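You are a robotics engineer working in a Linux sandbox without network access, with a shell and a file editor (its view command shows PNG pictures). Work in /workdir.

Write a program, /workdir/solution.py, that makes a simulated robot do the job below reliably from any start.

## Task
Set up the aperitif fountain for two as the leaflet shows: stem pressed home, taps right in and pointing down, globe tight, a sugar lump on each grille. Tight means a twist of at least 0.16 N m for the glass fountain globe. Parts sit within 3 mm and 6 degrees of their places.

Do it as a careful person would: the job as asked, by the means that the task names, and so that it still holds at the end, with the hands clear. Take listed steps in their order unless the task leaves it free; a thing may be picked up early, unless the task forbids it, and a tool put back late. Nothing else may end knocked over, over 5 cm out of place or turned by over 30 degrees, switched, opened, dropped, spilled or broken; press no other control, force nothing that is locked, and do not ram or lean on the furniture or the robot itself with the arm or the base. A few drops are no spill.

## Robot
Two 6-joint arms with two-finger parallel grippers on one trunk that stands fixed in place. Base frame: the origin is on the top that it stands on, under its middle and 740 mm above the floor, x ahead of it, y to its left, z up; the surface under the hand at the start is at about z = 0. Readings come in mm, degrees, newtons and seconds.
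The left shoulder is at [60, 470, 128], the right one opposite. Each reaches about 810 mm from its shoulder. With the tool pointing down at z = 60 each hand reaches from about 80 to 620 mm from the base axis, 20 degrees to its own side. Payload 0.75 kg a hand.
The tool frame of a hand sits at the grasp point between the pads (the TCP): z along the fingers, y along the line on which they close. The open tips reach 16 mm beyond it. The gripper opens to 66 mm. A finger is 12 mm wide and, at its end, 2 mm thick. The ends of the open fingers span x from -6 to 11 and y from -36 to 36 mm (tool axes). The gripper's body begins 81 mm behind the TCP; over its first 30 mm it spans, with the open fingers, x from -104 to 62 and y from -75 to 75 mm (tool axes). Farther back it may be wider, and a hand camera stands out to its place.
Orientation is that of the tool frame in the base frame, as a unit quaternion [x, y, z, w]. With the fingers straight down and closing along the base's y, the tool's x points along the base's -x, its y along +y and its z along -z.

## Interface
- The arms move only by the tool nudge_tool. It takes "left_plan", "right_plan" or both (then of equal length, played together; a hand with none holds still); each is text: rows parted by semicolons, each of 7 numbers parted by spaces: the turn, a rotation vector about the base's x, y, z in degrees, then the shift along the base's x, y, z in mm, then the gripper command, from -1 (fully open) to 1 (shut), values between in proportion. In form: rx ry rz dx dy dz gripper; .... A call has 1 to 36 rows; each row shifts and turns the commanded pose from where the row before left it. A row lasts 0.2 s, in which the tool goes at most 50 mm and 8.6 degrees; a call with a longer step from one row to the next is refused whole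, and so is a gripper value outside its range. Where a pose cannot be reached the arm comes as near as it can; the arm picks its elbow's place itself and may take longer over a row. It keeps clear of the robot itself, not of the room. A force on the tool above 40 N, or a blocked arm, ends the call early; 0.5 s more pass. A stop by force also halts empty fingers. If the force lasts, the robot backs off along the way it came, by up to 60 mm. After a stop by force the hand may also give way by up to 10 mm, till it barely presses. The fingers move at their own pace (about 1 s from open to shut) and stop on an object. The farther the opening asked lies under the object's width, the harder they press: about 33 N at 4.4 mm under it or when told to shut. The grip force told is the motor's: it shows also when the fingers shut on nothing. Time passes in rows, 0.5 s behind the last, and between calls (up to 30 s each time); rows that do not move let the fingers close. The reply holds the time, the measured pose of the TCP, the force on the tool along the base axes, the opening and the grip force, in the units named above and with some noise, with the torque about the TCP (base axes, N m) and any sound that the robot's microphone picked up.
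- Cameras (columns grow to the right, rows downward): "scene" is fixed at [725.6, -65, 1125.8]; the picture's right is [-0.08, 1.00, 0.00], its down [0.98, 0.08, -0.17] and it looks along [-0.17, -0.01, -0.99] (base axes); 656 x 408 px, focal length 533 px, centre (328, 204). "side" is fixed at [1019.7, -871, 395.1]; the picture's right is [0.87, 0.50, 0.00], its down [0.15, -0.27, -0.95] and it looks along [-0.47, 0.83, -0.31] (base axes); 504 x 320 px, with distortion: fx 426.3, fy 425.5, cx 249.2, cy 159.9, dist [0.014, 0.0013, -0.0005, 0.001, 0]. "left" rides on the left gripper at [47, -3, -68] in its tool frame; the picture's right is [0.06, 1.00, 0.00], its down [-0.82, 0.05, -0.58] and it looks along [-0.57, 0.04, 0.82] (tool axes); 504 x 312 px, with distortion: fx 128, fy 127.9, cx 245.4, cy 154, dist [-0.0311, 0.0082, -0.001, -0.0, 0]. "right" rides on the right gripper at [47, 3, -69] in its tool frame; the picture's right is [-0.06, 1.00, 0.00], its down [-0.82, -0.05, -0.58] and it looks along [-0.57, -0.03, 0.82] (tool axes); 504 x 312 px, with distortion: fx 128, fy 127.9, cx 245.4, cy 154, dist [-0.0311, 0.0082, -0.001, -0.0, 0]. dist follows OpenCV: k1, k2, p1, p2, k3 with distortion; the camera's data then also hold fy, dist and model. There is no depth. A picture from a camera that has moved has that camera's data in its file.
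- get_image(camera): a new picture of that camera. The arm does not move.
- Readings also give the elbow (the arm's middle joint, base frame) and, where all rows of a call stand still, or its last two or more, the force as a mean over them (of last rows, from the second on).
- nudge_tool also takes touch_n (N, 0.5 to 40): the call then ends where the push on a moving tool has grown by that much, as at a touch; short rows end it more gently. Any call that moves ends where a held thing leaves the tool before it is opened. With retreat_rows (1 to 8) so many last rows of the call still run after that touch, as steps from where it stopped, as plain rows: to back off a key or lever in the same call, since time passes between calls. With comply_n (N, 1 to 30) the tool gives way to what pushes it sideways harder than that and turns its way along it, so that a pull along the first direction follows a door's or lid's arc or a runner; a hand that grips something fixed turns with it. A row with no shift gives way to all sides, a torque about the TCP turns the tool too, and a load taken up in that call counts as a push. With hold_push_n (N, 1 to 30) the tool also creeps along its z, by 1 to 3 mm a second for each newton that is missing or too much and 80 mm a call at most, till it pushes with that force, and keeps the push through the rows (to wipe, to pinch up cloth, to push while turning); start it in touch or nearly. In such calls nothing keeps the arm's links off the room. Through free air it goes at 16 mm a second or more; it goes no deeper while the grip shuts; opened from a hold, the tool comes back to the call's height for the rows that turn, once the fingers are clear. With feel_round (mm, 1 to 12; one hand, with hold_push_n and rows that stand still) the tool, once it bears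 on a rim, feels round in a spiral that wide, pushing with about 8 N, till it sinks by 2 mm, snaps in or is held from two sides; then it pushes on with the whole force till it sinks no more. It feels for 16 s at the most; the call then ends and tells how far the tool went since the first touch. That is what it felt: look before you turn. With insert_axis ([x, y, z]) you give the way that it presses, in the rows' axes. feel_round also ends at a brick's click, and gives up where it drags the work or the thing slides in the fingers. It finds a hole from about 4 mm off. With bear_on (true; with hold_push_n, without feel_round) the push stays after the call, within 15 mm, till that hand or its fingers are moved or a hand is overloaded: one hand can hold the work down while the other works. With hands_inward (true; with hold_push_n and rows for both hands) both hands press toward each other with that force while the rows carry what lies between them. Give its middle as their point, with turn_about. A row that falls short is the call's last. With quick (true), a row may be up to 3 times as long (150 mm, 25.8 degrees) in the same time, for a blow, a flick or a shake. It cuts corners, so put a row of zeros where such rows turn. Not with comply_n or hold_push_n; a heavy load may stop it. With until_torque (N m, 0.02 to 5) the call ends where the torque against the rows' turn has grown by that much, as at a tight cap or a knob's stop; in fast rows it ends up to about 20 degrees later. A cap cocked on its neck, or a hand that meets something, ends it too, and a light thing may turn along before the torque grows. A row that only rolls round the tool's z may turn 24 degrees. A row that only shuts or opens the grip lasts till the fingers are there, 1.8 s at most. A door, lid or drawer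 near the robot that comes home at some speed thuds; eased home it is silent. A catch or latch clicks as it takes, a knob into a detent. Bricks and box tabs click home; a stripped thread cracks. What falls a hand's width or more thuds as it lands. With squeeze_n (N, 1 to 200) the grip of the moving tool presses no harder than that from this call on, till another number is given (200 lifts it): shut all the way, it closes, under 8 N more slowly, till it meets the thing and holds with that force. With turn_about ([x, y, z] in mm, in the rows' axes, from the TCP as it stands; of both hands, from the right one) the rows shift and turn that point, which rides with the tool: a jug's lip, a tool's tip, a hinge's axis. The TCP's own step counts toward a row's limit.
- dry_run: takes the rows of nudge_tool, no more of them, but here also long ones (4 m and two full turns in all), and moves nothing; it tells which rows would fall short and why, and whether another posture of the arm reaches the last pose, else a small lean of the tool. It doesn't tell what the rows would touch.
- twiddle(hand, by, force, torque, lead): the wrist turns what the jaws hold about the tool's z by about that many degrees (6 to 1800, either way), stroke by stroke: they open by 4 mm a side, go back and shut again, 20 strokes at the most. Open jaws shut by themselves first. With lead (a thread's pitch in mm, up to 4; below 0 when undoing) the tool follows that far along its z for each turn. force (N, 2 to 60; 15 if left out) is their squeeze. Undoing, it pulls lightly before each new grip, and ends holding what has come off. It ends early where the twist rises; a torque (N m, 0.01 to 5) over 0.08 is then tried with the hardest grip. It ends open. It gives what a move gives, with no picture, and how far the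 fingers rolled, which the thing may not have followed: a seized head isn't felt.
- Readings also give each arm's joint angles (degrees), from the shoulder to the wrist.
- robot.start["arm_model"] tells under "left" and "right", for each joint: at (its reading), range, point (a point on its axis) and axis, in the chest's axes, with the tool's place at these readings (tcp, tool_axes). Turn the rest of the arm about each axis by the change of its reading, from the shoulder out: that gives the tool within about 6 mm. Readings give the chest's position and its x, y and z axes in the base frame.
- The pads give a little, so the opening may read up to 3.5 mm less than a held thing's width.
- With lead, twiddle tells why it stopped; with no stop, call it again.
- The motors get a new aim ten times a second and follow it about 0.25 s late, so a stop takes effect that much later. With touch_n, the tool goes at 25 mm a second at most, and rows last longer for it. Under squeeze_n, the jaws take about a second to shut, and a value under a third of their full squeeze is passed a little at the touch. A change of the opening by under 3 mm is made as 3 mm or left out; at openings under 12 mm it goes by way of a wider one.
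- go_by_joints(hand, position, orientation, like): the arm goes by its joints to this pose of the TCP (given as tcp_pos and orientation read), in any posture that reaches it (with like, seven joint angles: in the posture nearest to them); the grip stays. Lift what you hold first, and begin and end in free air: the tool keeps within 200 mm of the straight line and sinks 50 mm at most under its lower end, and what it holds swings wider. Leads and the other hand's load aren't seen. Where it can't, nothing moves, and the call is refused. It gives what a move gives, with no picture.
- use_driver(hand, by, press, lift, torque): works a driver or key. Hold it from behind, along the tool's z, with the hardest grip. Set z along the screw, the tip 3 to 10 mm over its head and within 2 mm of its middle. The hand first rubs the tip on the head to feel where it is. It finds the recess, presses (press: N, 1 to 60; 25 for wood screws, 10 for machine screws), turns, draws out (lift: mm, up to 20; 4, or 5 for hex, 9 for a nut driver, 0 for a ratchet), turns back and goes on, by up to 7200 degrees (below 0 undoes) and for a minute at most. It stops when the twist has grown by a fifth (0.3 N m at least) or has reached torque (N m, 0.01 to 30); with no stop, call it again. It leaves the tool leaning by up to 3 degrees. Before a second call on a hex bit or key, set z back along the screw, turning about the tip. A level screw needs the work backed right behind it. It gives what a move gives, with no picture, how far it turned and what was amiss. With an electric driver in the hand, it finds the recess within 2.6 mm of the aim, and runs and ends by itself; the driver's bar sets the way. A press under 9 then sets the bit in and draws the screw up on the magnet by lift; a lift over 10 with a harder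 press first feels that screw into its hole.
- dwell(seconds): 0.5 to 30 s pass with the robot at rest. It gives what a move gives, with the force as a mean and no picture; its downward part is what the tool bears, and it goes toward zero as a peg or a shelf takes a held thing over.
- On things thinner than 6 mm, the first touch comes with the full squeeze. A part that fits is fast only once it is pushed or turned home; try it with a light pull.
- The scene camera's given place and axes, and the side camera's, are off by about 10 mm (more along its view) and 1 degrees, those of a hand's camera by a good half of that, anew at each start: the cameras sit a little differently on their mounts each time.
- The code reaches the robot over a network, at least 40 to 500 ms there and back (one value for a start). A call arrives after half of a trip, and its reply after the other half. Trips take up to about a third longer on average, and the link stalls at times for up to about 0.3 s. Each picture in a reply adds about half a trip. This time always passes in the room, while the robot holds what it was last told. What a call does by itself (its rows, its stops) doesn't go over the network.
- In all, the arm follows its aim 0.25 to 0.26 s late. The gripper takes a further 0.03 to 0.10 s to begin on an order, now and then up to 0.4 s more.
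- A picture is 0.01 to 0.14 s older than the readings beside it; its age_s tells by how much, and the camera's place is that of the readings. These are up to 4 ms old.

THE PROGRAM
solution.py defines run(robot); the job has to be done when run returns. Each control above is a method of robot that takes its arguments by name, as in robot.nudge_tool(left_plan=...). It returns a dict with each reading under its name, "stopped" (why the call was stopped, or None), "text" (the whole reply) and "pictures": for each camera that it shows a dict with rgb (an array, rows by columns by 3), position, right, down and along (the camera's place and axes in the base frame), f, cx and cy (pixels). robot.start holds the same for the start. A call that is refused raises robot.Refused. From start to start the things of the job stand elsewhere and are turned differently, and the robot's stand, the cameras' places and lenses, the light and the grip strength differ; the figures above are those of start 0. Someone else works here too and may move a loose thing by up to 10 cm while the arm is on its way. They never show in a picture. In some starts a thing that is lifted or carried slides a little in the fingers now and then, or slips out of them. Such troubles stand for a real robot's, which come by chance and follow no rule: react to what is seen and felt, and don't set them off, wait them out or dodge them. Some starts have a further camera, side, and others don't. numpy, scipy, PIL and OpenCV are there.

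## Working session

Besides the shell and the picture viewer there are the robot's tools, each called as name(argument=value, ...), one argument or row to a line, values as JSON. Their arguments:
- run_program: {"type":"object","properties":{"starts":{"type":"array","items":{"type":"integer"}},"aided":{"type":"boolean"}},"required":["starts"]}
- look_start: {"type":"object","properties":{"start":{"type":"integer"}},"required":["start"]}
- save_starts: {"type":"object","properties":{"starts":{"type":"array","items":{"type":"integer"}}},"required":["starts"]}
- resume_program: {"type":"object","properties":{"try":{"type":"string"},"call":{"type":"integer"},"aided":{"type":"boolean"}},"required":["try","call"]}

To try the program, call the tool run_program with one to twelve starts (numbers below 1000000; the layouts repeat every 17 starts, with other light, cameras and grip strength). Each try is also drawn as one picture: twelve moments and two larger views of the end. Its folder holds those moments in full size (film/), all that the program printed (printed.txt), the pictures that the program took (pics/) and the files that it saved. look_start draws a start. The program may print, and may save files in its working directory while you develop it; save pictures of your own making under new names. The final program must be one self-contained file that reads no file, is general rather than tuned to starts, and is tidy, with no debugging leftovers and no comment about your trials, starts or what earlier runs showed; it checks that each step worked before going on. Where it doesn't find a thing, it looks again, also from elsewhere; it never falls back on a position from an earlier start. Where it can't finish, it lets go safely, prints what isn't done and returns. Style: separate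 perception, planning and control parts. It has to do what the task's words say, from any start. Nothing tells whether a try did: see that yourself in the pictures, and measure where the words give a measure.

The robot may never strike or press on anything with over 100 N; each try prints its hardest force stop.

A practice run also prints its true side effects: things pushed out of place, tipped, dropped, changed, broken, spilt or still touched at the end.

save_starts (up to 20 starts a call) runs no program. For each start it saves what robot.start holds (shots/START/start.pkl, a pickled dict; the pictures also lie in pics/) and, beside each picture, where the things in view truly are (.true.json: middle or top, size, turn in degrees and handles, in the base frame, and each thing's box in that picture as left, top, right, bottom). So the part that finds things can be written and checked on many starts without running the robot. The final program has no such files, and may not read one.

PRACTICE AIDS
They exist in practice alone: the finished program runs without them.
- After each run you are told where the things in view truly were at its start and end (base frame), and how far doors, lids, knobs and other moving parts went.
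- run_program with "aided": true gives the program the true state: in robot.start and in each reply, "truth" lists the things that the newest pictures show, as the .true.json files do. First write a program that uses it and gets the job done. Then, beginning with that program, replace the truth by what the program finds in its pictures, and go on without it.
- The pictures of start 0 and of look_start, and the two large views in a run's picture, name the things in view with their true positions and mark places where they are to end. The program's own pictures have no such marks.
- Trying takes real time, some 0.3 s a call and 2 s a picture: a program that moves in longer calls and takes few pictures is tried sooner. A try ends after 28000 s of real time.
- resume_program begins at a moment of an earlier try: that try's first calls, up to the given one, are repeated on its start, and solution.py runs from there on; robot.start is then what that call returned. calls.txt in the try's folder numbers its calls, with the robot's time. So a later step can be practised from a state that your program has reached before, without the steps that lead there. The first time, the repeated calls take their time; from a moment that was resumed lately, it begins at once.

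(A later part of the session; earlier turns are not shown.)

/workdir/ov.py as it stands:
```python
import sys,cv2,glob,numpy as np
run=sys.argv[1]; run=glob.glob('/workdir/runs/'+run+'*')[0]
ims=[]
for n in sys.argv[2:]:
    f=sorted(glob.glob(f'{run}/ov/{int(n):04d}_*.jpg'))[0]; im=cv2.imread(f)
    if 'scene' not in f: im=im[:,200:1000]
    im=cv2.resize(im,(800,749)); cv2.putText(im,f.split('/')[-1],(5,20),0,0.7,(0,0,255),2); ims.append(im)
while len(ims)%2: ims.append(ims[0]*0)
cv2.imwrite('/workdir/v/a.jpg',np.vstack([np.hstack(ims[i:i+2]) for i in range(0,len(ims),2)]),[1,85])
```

```bash
cd /workdir && ls v | head -40; ls runs/016_start9/ov | tr '\n' ' '; python3 ov.py 016_start9 79 164 165 170 171 245
```

```text
a.jpg
a.png
all0.jpg
all1.jpg
all2.jpg
b.jpg
fit2.pkl
fit3.pkl
fit4.pkl
globe.jpg
par.pkl
s0_left.png
s0_right.png
s0_scene.png
s0_side.png
tap.jpg
0007_left.jpg 0009_left.jpg 0012_left.jpg 0020_left.jpg 0023_left.jpg 0026_right.jpg 0028_left.jpg 0029_right.jpg 0045_left.jpg 0046_right.jpg 0050_left.jpg 0051_right.jpg 0055_right.jpg 0057_right.jpg 0059_left.jpg 0061_left.jpg 0064_right.jpg 0071_right.jpg 0073_right.jpg 0076_left.jpg 0078_right.jpg 0079_left.jpg 0091_right.jpg 0092_left.jpg 0112_right.jpg 0113_left.jpg 0133_right.jpg 0134_left.jpg 0166_right.jpg 0167_left.jpg 0171_left.jpg 0172_right.jpg 0176_right.jpg 0178_right.jpg 0180_left.jpg 0182_left.jpg 0185_left.jpg 0190_left.jpg 0192_left.jpg 0195_right.jpg 0196_left.jpg 0197_right.jpg 0215_left.jpg 0216_right.jpg 0220_left.jpg 0221_right.jpg 0225_right.jpg 0227_right.jpg 0229_right.jpg 0235_right.jpg 0237_right.jpg 0240_left.jpg 0244_right.jpg 0245_left.jpg 0252_right.jpg 0253_left.jpg Traceback (most recent call last):
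  File "/workdir/ov.py", line 5, in <module>
    f=sorted(glob.glob(f'{run}/ov/{int(n):04d}_*.jpg'))[0]; im=cv2.imread(f)
      ~~~~~~~~~~~~~~~~~~~~~~~~~~~~~~~~~~~~~~~~~~~~~~~~~^^^
IndexError: list index out of range
```

```bash
cd /workdir && python3 ov.py 016_start9 78 79 171 172 244 245; cat runs/016_start9/trace.txt | sed -n '/checkpoint 152/,/checkpoint 174/p' | cut -c1-200
```

```text
== checkpoint 152 inside
    glide 153 r miss [-2.6  0.3 -0.2 -0.   0.   0.2] push 0.00 F [-2.9 -5.5 -3.1] T [0.05 0.01 0.04] gap 18.90 sur [-0.34  1.36 -0.77  0.23  0.32 -0.3 ]
    glide 154 r miss [-1.8  0.1  0.1 -0.   0.3  0.2] push 0.00 F [-3.8 -4.8 -1.8] T [-0.05  0.03  0.  ] gap 18.90 sur [-0.21  1.2  -0.44 -0.16  0.01  0.08]
    glide 155 r miss [-0.4  0.7 -0.   0.1  0.2 -0.1] push 0.00 F [-5.7 -8.  -3.5] T [ 0.11 -0.04 -0.09] gap 18.90 sur [-0.09  0.94 -0.14 -0.37 -0.28 -0.24]
    glide 156 r miss [-3.5  1.1 -0.   0.1  0.1 -0.1] push 0.00 F [-4.3 -6.7 -2.7] T [ 0.02  0.02 -0.1 ] gap 18.90 sur [-0.48  1.25 -0.55  0.19 -0.27 -0.65]
    glide 157 r miss [-3.3  1.2 -0.   0.1  0.1 -0.1] push 0.00 F [-4.3 -6.  -1.1] T [ 0.   -0.01 -0.09] gap 18.90 sur [-0.48  1.21 -0.53  0.23 -0.22 -0.68]
    glide 158 r miss [-3.5  1.6  0.2  0.2  0.3 -0.2] push 0.00 F [-7.8 -8.6 -2.1] T [ 0.08 -0.07 -0.19] gap 18.90 sur [-0.47  1.1  -0.27 -0.04 -0.42 -0.74]
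    glide 159 r miss [-4.2  2.1  0.3  0.2  0.4 -0.2] push 3.00 F [-10.2  -5.3  -1.4] T [-0.2   0.04 -0.24] gap 18.90 sur [-0.5   1.07 -0.15 -0.44 -0.6  -0.55]
    glide 160 r miss [-4.5  2.2 -0.4 -0.   0.4  0.1] push 6.00 F [-12.2  -3.2  -1.8] T [ 0.04 -0.04 -0.12] gap 18.90 sur [-0.51  0.5   0.43 -0.45 -0.51 -0.3 ]
    glide 161 r miss [-3.7  1.8 -0.  -0.   0.2  0.3] push 9.00 F [-6.9  5.6 -2.4] T [-0.04  0.34 -0.03] gap 18.90 sur [-0.49 -1.15  0.51 -0.37 -0.55 -0.13]
    glide 162 r miss [-2.5  2.1  0.8  0.1  0.2  0.2] push 10.00 F [-13.4  -2.8  -0.4] T [-0.02  0.21 -0.16] gap 18.90 sur [-0.32  1.2  -0.3  -0.2  -0.12 -0.21]
    glide 163 r miss [-3.2  2.4  0.6  0.3 -0.2  0.3] push 10.00 F [-11.9  -0.3   0.6] T [ 0.08  0.2  -0.04] gap 18.90 sur [-0.54  1.07  0.32 -0.13 -0.13 -0.4 ]
    glide 164 r miss [-3.9  2.5  0.7 -0.2  0.   0.2] push 10.00 F [-13.3  -0.8   0.6] T [ 0.02  0.08 -0.03] gap 18.90 sur [-0.59  1.14 -0.17  0.36 -0.15 -0.37]
home [-0.32 -1.24  0.79  0.12 -0.17  0.08] 
  look 166 right plinth:0.63 board:0.44 board:0.68 glass:0.16 grille:0.50 tap:0.51 glass:0.35 grille:0.25 tap:0.34 stem:0.51 (0.8s)
  look 167 left plinth:0.30 board:0.54 glass:0.24 tap:0.41 stem:0.31 globe:0.61 (0.8s)
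seen home [-0.34  1.22  1.69 -0.16  0.57 -0.28] [439.0, -9.0, 160.0] 171.00 1 est [437.72 -10.93 161.45] 170.37 0.61
    jaws 169 (27.9,) gap 27.90 grip 0.10
    glide 170 r miss [-1.4  1.1 -0.8 -0.1  0.1  0.1] push 0.00 F [ 0.9  1.5 -0.7] T [ 0.08 -0.04  0.06] gap 27.90 sur [-0.06 -1.15 -0.32  0.11  0.09 -0.19]
  look 171 left plinth:0.31 board:0.52 glass:0.26 tap:0.61 stem:0.33 globe:0.57 (0.8s)
  look 172 right plinth:0.56 board:0.46 board:0.60 glass:0.20 grille:0.31 tap:0.56 glass:0.40 grille:0.22 tap:0.26 stem:0.52 (0.8s)
released [-0.34  0.46  1.15 -0.66  1.97  0.14] [439.0, -9.0, 159.0] 171.00 2 est [437.85 -10.35 160.03] 170.78 2.11 [480.0, -16.0, 19.0] -11.00 0 est [478.95 -16.63  19.1 ] -10.36 0.06
    travel 173 l q [ -0. -20. 100.   0.  90.  -0.] miss 
    travel 174 r q [ -0. -20. 101.   0.  90.   0.] miss 
== checkpoint 174 tap
```

View /workdir/v/a.jpg

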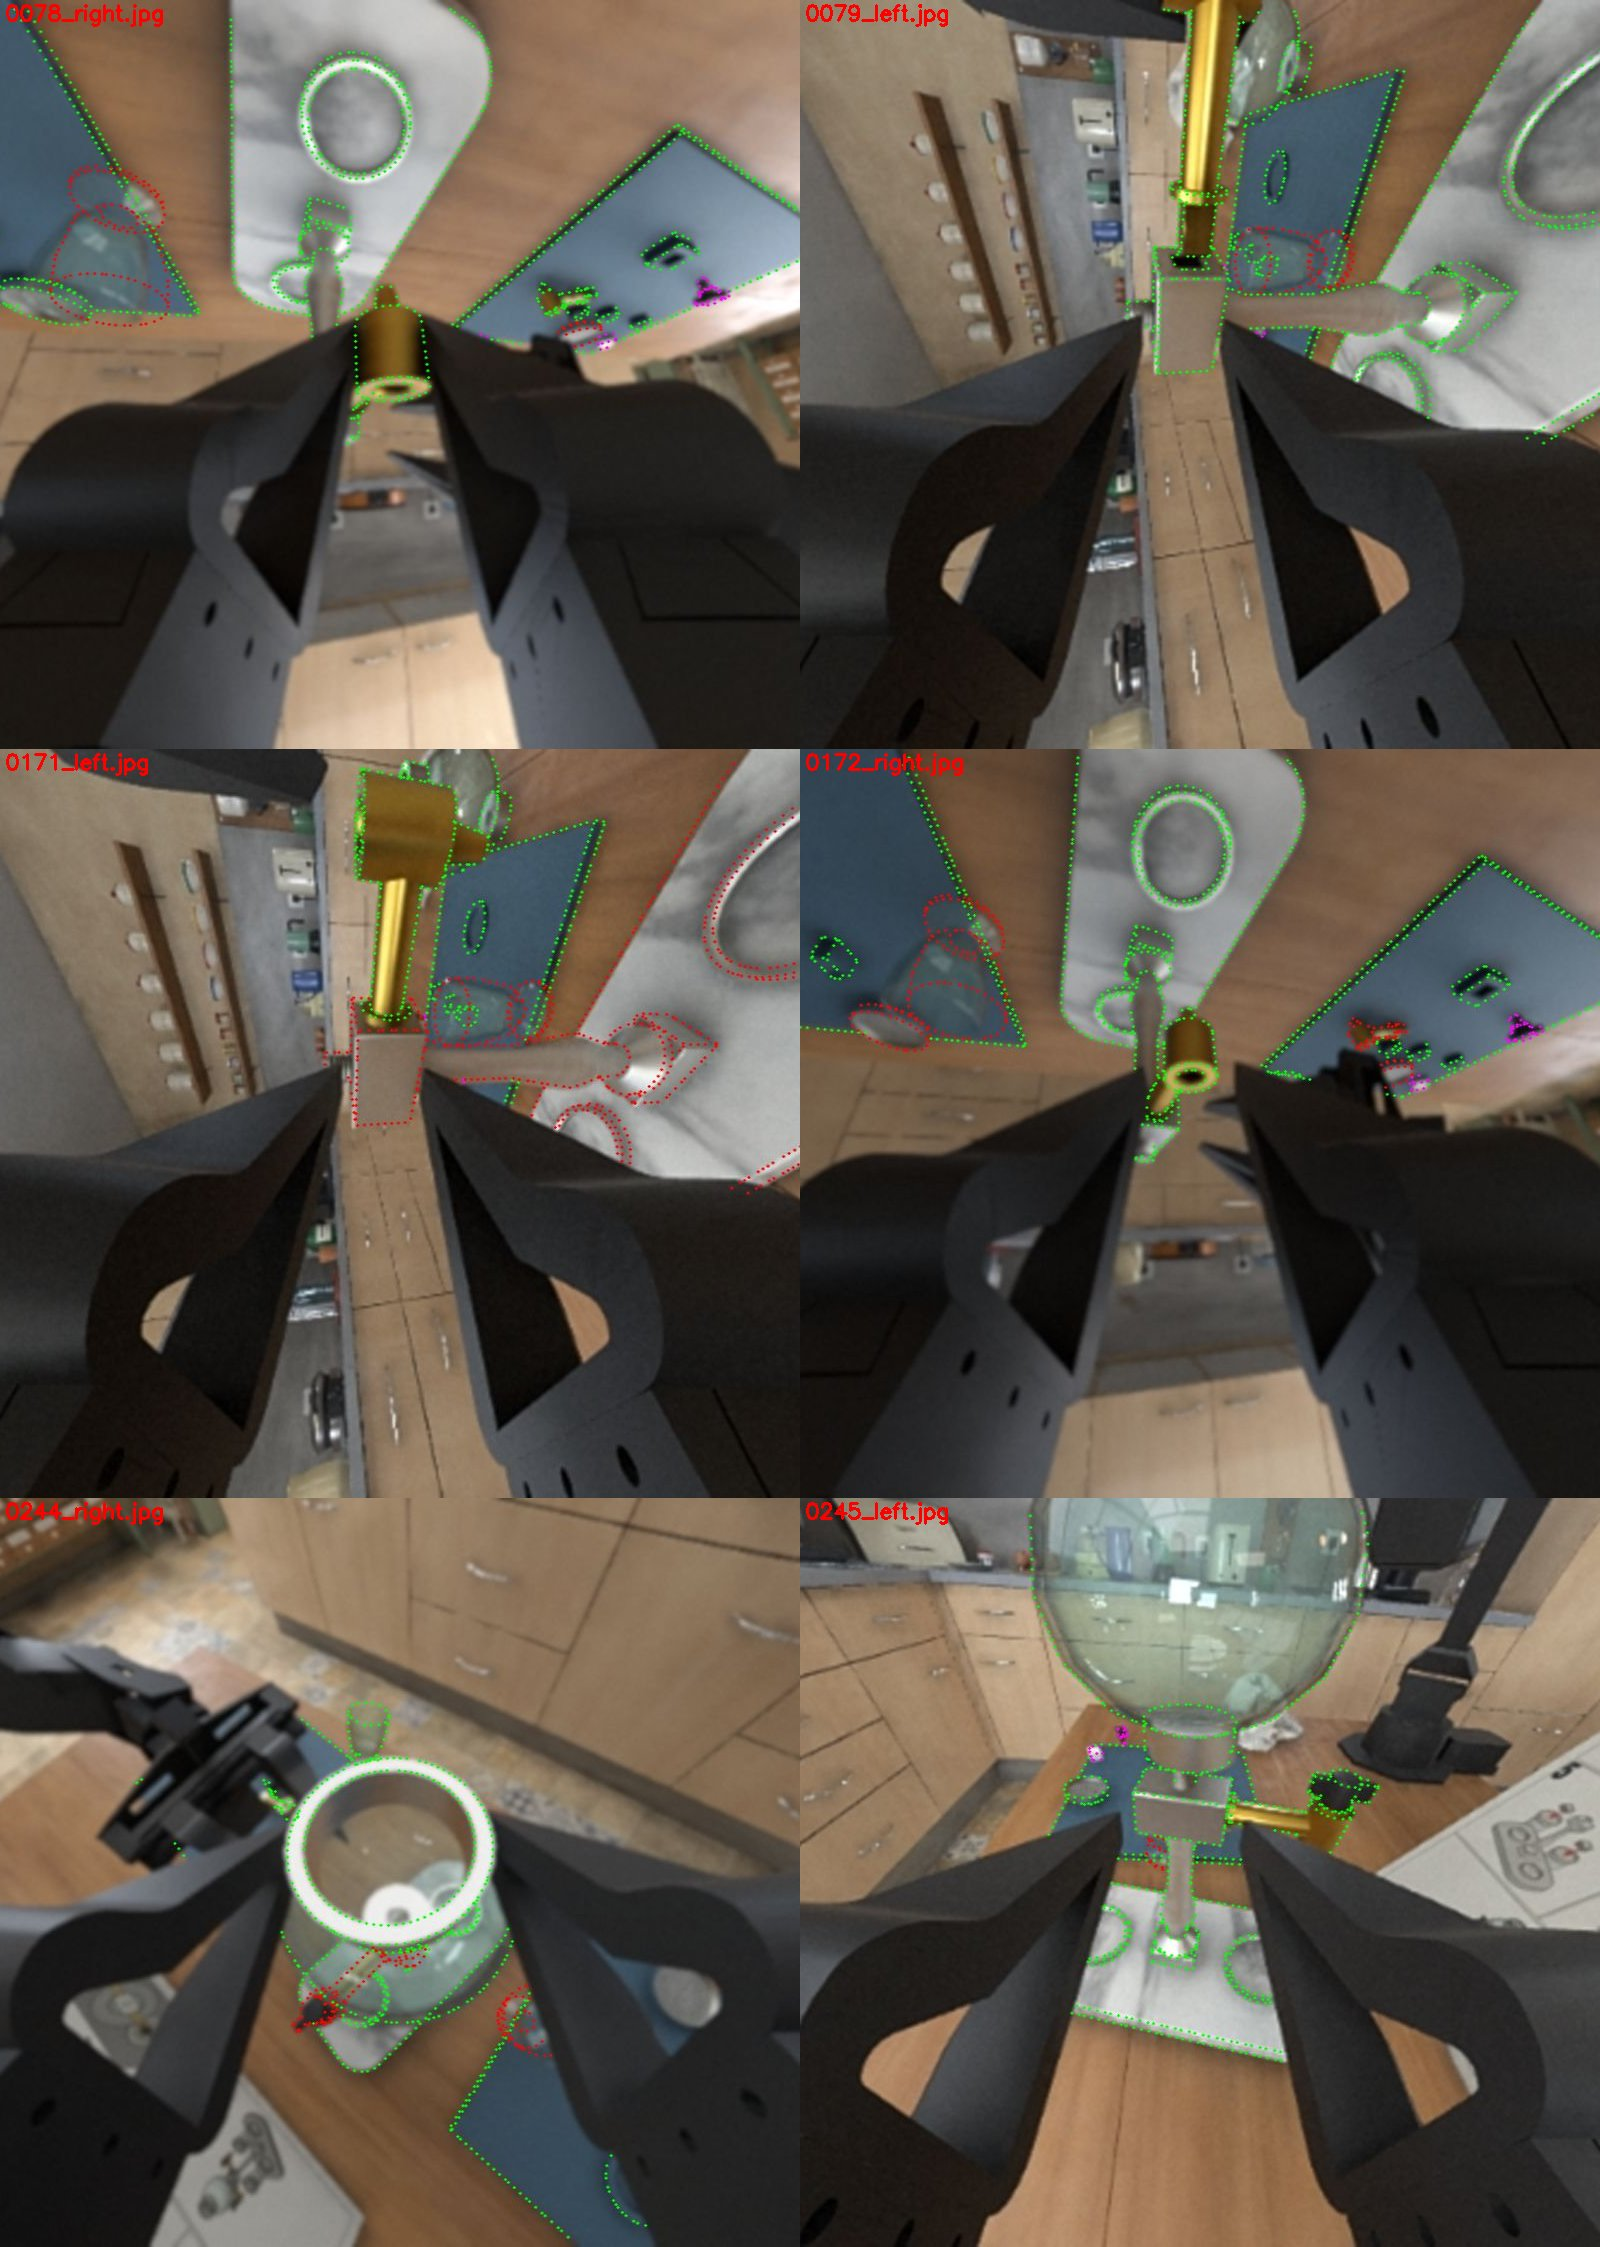

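```bash
cd /workdir && wc -l src/*.py exp/*.py && ls runs
```

```text
   131 src/01_geometry.py
    69 src/02_arm.py
   152 src/03_shape.py
    94 src/04_parts.py
   136 src/04_parts2.py
   182 src/05_picture.py
   233 src/06_belief.py
    62 src/07_search.py
    88 src/08_room.py
   123 src/09_space.py
   134 src/10_grasp.py
   179 src/11_hand.py
   212 src/12_job.py
   129 src/kin0.py
    48 exp/a1.py
   102 exp/common.py
    56 exp/gather.py
    20 exp/jit.py
    17 exp/jit2.py
  2167 total
002_start0
003_start16
004_start3
005_start16
006_start16
007_start0
008_start2
009_start3
010_start2
011_start3
011_start5
012_start3
013_start3
014_start20
014_start3
014_start37
015_start5
016_start3
016_start4
016_start9
```

```bash
cd /workdir && cat src/01_geometry.py src/02_arm.py src/03_shape.py
```

```text
"""Sets up the aperitif fountain in the order of its leaflet.

Stem, glasses, grilles, sugar lumps, taps, keys and globe are put on the plinth one after the
other. The file has four parts:

  models      the arms, the grippers and the parts, as geometry
  perception  finds the parts and keeps track of them and of the hands' true places
  planning    chooses grips, postures and paths that reach and that touch nothing
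  control     moves the soft arms exactly, and does and checks the steps of the job

Lengths are in mm, angles in degrees unless a name says otherwise, poses are 4 x 4 matrices.
"""
import copy
import dataclasses
import functools
import itertools

import cv2
import numpy as np
from scipy.spatial import ConvexHull
from scipy.spatial.distance import cdist
from scipy.spatial.transform import Rotation

# ======================================================================================
# Models
# ======================================================================================

X, Y, Z = np.eye(3)
RAD = np.pi / 180


def unit(v):
    v = np.asarray(v, float)
    return v / np.maximum(np.linalg.norm(v, axis=-1, keepdims=True), 1e-12)


def norm(v):
    return np.linalg.norm(v, axis=-1)


def shift(v):
    """The pose, or poses, that shift by v."""
    v = np.asarray(v, float)
    pose = np.tile(np.eye(4), v.shape[:-1] + (1, 1))
    pose[..., :3, 3] = v
    return pose


def turn(axis, angle=1.0):
    """The pose, or poses, that turn about the origin by the rotation vector axis * angle."""
    vector = np.asarray(axis, float) * np.asarray(angle, float)[..., None]
    pose = shift(np.zeros_like(vector))
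    matrices = Rotation.from_rotvec(vector.reshape(-1, 3), degrees=True).as_matrix()
    pose[..., :3, :3] = matrices.reshape(vector.shape + (3,))
    return pose


def turn_about(point, axis, angle=1.0):
    return shift(point) @ turn(axis, angle) @ shift(-np.asarray(point))


def frame(origin, z, x):
    """The pose at origin with that z axis, and its x axis as near to x as can be."""
    z = unit(z)
    y = unit(np.cross(z, x))
    pose = shift(np.broadcast_to(origin, y.shape))
    pose[..., :3, 0], pose[..., :3, 1], pose[..., :3, 2] = np.cross(y, z), y, z
    return pose


def inverse(pose):
    return np.linalg.inv(pose)


def place(pose):
    return pose[..., :3, 3]


def apply(pose, points):
    """Points moved by a pose; with many poses, all points by each of them."""
    points = np.asarray(points, float)
    if points.ndim == 1:
        return pose[..., :3, :3] @ points + place(pose)
    return points @ np.swapaxes(pose[..., :3, :3], -1, -2) + place(pose)[..., None, :]


def rotation_vector(pose):
    matrices = pose[..., :3, :3]
    vectors = Rotation.from_matrix(matrices.reshape(-1, 3, 3)).as_rotvec(degrees=True)
    return vectors.reshape(matrices.shape[:-1])


def difference(a, b):
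    """The shift and the turn, in outer axes, that lead from pose b to pose a."""
    return np.concatenate([place(a) - place(b), rotation_vector(a @ inverse(b))], -1)


def nudged(pose, step):
    """The pose shifted by step[:3] and turned about its own origin by step[3:], in outer axes."""
    step = np.asarray(step, float)
    moved = turn(step[..., 3:]) @ pose
    moved[..., :3, 3] = place(pose) + step[..., :3]
    return moved


def distance(a, b):
    """How far two poses are apart, in mm and in degrees."""
    d = difference(a, b)
    return norm(d[..., :3]), norm(d[..., 3:])


def angle_between(a, b):
    return np.arccos(np.clip((unit(a) * unit(b)).sum(-1), -1, 1)) / RAD


def heading(v):
    return np.arctan2(v[..., 1], v[..., 0]) / RAD


def twists(pose):
    """The motions of space (as speed at the origin and spin) of the six steps of nudged."""
    return np.block([[np.eye(3), np.cross(place(pose), np.eye(3)).T * RAD],
                     [np.zeros((3, 3)), np.eye(3) * RAD]])


def carried(pose):
    """The matrix that takes motions of space from the axes of a pose to the outer axes."""
    r = pose[:3, :3]
    return np.block([[r, np.cross(place(pose), r.T).T], [np.zeros((3, 3)), r]])


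class Arm:
    """The six joints of one arm: waist, shoulder, elbow, forearm roll, wrist pitch, wrist roll."""

    def __init__(self, start, hand):
        model = start["arm_model"][hand]
        used = [i for i, axis in enumerate(model["axis"]) if norm(axis) > 0]
        points = np.array(model["point"])[used] + start["chest position"]
        tcp = np.add(model["tcp"], start["chest position"])
        self.hand = hand
        self.sense = np.sign(model["axis"][0][2])
        self.limits = np.array(model["range"])[used]
        self.shoulder = points[1]
        self.upper, self.fore = norm(points[2] - points[1]), norm(points[4] - points[2])
        self.tool = norm(tcp - points[4])
        self.bend = angle_between(points[2] - points[1], Z) - model["at"][used[1]]

    def links(self, q):
        """The poses of the six links, each on its joint's axis, and of the TCP."""
        q = np.moveaxis(np.asarray(q, float), -1, 0)
        waist = shift(self.shoulder) @ turn(Z, self.sense * q[0])
        upper = waist @ turn(Y, q[1] + self.bend)
        elbow = upper @ shift(Z * self.upper) @ turn(Y, q[2] - self.bend)
        fore = elbow @ shift(Z * self.fore) @ turn(Z, self.sense * q[3])
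        wrist = fore @ turn(Y, q[4])
        hand = wrist @ turn(Z, self.sense * q[5])
        return waist, upper, elbow, fore, wrist, hand, hand @ shift(Z * self.tool)

    def tcp(self, q):
        return self.links(q)[-1]

    def joint_twists(self, q):
        """The motion of space for one degree of each joint, as columns."""
        axes = (self.sense * Z, Y, Y, self.sense * Z, Y, self.sense * Z)
        spins = np.array([link[:3, :3] @ axis for link, axis in zip(self.links(q), axes)])
        origins = np.array([place(link) for link in self.links(q)[:6]])
        return np.hstack([np.cross(origins, spins), spins]).T * RAD

    def solve(self, poses):
        """Both postures (wrist bent down, wrist bent up) for each pose; NaN where there is none."""
        wrist = place(poses) - poses[..., :3, 2] * self.tool - self.shoulder
        span = norm(wrist)
        reached = span < self.upper + self.fore
        slope = angle_between(wrist, Z)

        def corner(near, far):
            return np.arccos(np.clip((near ** 2 + span ** 2 - far ** 2) / (2 * near * span), -1, 1)) / RAD

        waist = heading(wrist)
        shoulder = slope - corner(self.upper, self.fore) - self.bend
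        forearm = slope + corner(self.fore, self.upper)
        m = np.swapaxes(turn(Z, waist) @ turn(Y, forearm), -1, -2) @ poses
        postures = []
        for side in (1, -1):
            pitch = side * np.arccos(np.clip(m[..., 2, 2], -1, 1)) / RAD
            roll = np.arctan2(side * m[..., 1, 2], side * m[..., 0, 2]) / RAD
            spin = np.arctan2(side * m[..., 2, 1], -side * m[..., 2, 0]) / RAD
            q = np.stack([self.sense * waist, shoulder, forearm - shoulder,
                          self.sense * roll, pitch, self.sense * spin], -1)
            inside = reached & np.all((q > self.limits[:, 0]) & (q < self.limits[:, 1]), -1)
            postures.append(np.where(inside[..., None], q, np.nan))
        return np.stack(postures)

    def nearest(self, poses, like):
        """For each pose the posture that is nearest to like."""
        both = self.solve(poses)
        apart = np.nan_to_num(np.abs(both - like).sum(-1), nan=np.inf)
        return np.where((apart[0] <= apart[1])[..., None], both[0], both[1])


def along(a, b, step):
    """Points spread evenly between a and b, without the ends."""
    count = sample_count(norm(np.subtract(b, a)), step)
    return np.add(a, np.outer((np.arange(count) + 0.5) / count, np.subtract(b, a)))


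def sample_count(length, step):
    return max(1, int(round(length / step)))


def rectangle(length, width):
    return np.array([[1, 1], [-1, 1], [-1, -1], [1, -1]]) * [length / 2, width / 2]


def circle(radius, count):
    angles = (np.arange(count) + 0.5) * 2 * np.pi / count
    return radius * np.stack([np.cos(angles), np.sin(angles), np.zeros(count)], 1)


class Shape:
    """A rigid body as sharp edges and turned surfaces (to see it) and convex solids (to touch it)."""

    FACETS = 12

    def __init__(self, step, shade=0, faint=6.0):
        self.step = step
        self.shade = shade                  # -1: darker than what lies behind it, 1: brighter
        self.faint = faint                  # the contrast of an edge that is half trusted
        self.rims = np.zeros((0, 4, 3))     # point, tangent and the normals of both faces
        self.limbs = np.zeros((0, 3, 3))    # centre, axis and (radius, normal outward, normal along)
        self.planes = np.zeros((0, self.FACETS + 2, 4))
        self.opaque = np.zeros(0, bool)
        self.corners = []

    def edge(self, a, b, normal_a, normal_b, at=np.eye(4)):
        rows = [[p, unit(np.subtract(b, a)), unit(normal_a), unit(normal_b)] for p in along(a, b, self.step)]
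        return self._add_rims(np.array(rows), at)

    def solid(self, corners, at=np.eye(4), opaque=True):
        """Adds the convex hull of some corners."""
        corners = apply(at, corners)
        planes = ConvexHull(corners).equations
        planes = planes[np.unique(planes.round(3), axis=0, return_index=True)[1]]
        width = max(len(planes), self.planes.shape[1])
        self.planes = np.concatenate([self.planes[:, np.arange(width) % self.planes.shape[1]],
                                      planes[None, np.arange(width) % len(planes)]])
        self.opaque = np.append(self.opaque, opaque)
        self.corners.append(corners)
        return self

    def prism(self, outline, low, high, at=np.eye(4)):
        """Adds an upright prism over a convex outline that runs anticlockwise."""
        ring = np.column_stack([outline, np.zeros(len(outline))])
        following = np.roll(ring, -1, 0)
        walls = unit(np.cross(following - ring, Z))
        for a, b, wall, before in zip(ring, following, walls, np.roll(walls, 1, 0)):
            self.edge(a + low * Z, b + low * Z, wall, -Z, at).edge(a + high * Z, b + high * Z, wall, Z, at)
            if angle_between(wall, before) > 40:
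                self.edge(a + low * Z, a + high * Z, wall, before, at)
        return self.solid(np.vstack([ring + low * Z, ring + high * Z]), at)

    def box(self, length, width, low, high, at=np.eye(4)):
        return self.prism(rectangle(length, width), low, high, at)

    def mouth(self, outline, at):
        """Adds the rim of a hole in a face; at is the hole's middle with z out of the face."""
        ring = np.column_stack([np.asarray(outline)[:, :2], np.zeros(len(outline))])
        for a, b in zip(ring, np.roll(ring, -1, 0)):
            self.edge(a, b, Z, Z, at)
        return self

    def turned(self, profile, at=np.eye(4), opaque=True):
        """Adds a body of revolution about z; the profile of (radius, z) runs up its outside."""
        for a, b in zip(profile, profile[1:]):
            if b[1] > a[1]:
                self.solid(np.vstack([circle(r, self.FACETS) + Z * z for r, z in (a, b)]), at, opaque)
        return self._add_surface(np.array(profile, float), at)

    def tube(self, inner, outer, low, high):
        """Adds a round wall about z."""
        spokes = circle(1, self.FACETS) * 1.02
        for pair in zip(spokes, np.roll(spokes, 1, 0)):
            self.solid([spoke * r + Z * z for spoke in pair for r in (inner, outer) for z in (low, high)], opaque=False)
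        return self._add_surface(np.array([(outer, low), (outer, high), (inner, high)]), np.eye(4))

    def _add_surface(self, profile, at):
        runs = np.diff(profile, axis=0)
        normals = unit(np.stack([runs[:, 1], -runs[:, 0]], 1))
        for (radius, z), a, b in zip(profile[1:], normals, normals[1:]):
            out = circle(1, max(10, sample_count(2 * np.pi * radius, self.step)))
            faces = [out * n[0] + Z * n[1] for n in (a, b)]
            self._add_rims(np.stack([out * radius + Z * z, np.cross(Z, out), *faces], 1), at)
        for a, b, normal in zip(profile, profile[1:], normals):
            if normal[0] > 0.01:
                rows = [[apply(at, Z * z), at[:3, 2], [radius, *normal]] for radius, z in along(a, b, self.step)]
                self.limbs = np.concatenate([self.limbs, rows])
        return self

    def _add_rims(self, rows, at):
        rows = rows @ at[:3, :3].T
        rows[:, 0] += place(at)
        self.rims = np.concatenate([self.rims, rows])
        return self

    def finish(self):
        corners = np.vstack(self.corners)
        self.middle = (corners.min(0) + corners.max(0)) / 2
        self.radius = norm(corners - self.middle).max()
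        self.hull = corners[ConvexHull(corners).vertices]
        return self

    def clearance(self, points):
        """How far points in the shape's own axes lie outside it; never too much."""
        flat = points.reshape(-1, 3)
        heights = flat @ self.planes[..., :3].reshape(-1, 3).T + self.planes[..., 3].ravel()
        return heights.reshape(len(flat), *self.planes.shape[:2]).max(2).min(1).reshape(points.shape[:-1])

    def hides(self, eye, points, slack=0.35):
        """Which points, in the shape's own axes, it hides from the eye."""
        planes = self.planes[self.opaque]
        if not len(planes) or not len(points):
            return np.zeros(len(points), bool)
        start = planes[..., :3] @ eye + planes[..., 3] + slack
        rate = ((points - eye) @ planes[..., :3].reshape(-1, 3).T).reshape(-1, *start.shape)
        crossing = -start / np.where(np.abs(rate) < 1e-9, 1e-9, rate)
        enter = np.where(rate <= -1e-9, crossing, 0).max(2)
        leave = np.where(rate > -1e-9, crossing, 1).min(2)
        return (enter < leave).any(1)

    def outline(self, eye):
        """The edges seen from an eye in the shape's own axes: points, tangents, outward directions.

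        The outward direction is zero for an edge that is not on the contour; a blunt edge shows only there.
        """
        point, tangent, face_a, face_b = np.moveaxis(self.rims, 1, 0)
        view = unit(eye - point)
        facing = np.stack([(face_a * view).sum(1), (face_b * view).sum(1)])
        outward = np.where(facing.min(0)[:, None] < 0.05, face_a + face_b, 0)
        blunt = (1e-6 < norm(face_a - face_b)) & (norm(face_a - face_b) < 0.55)
        shown = np.where(blunt, facing[0] * facing[1] < 0, facing.max(0) > 0.05)
        rows = [np.stack([point, tangent, outward], 1)[shown]]
        centre, axis, (radius, across, lengthwise) = self.limbs[:, 0], self.limbs[:, 1], self.limbs[:, 2].T[..., None]
        height = ((eye - centre) * axis).sum(1, keepdims=True)
        radial = eye - centre - axis * height
        cosine = (radius - lengthwise * height / across) / np.maximum(norm(radial), 1e-6)[:, None]
        sine = np.sqrt(np.maximum(1 - cosine ** 2, 0))
        for side in (1, -1):
            out = unit(radial) * cosine + np.cross(axis, unit(radial)) * side * sine
            limb = [centre + out * radius, axis * across - out * lengthwise, out * across + axis * lengthwise]
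            rows.append(np.stack(limb, 1)[np.abs(cosine[:, 0]) < 0.97])
        rows = np.concatenate(rows)
        return np.moveaxis(rows[~self.hides(eye, rows[:, 0])], 1, 0)
```

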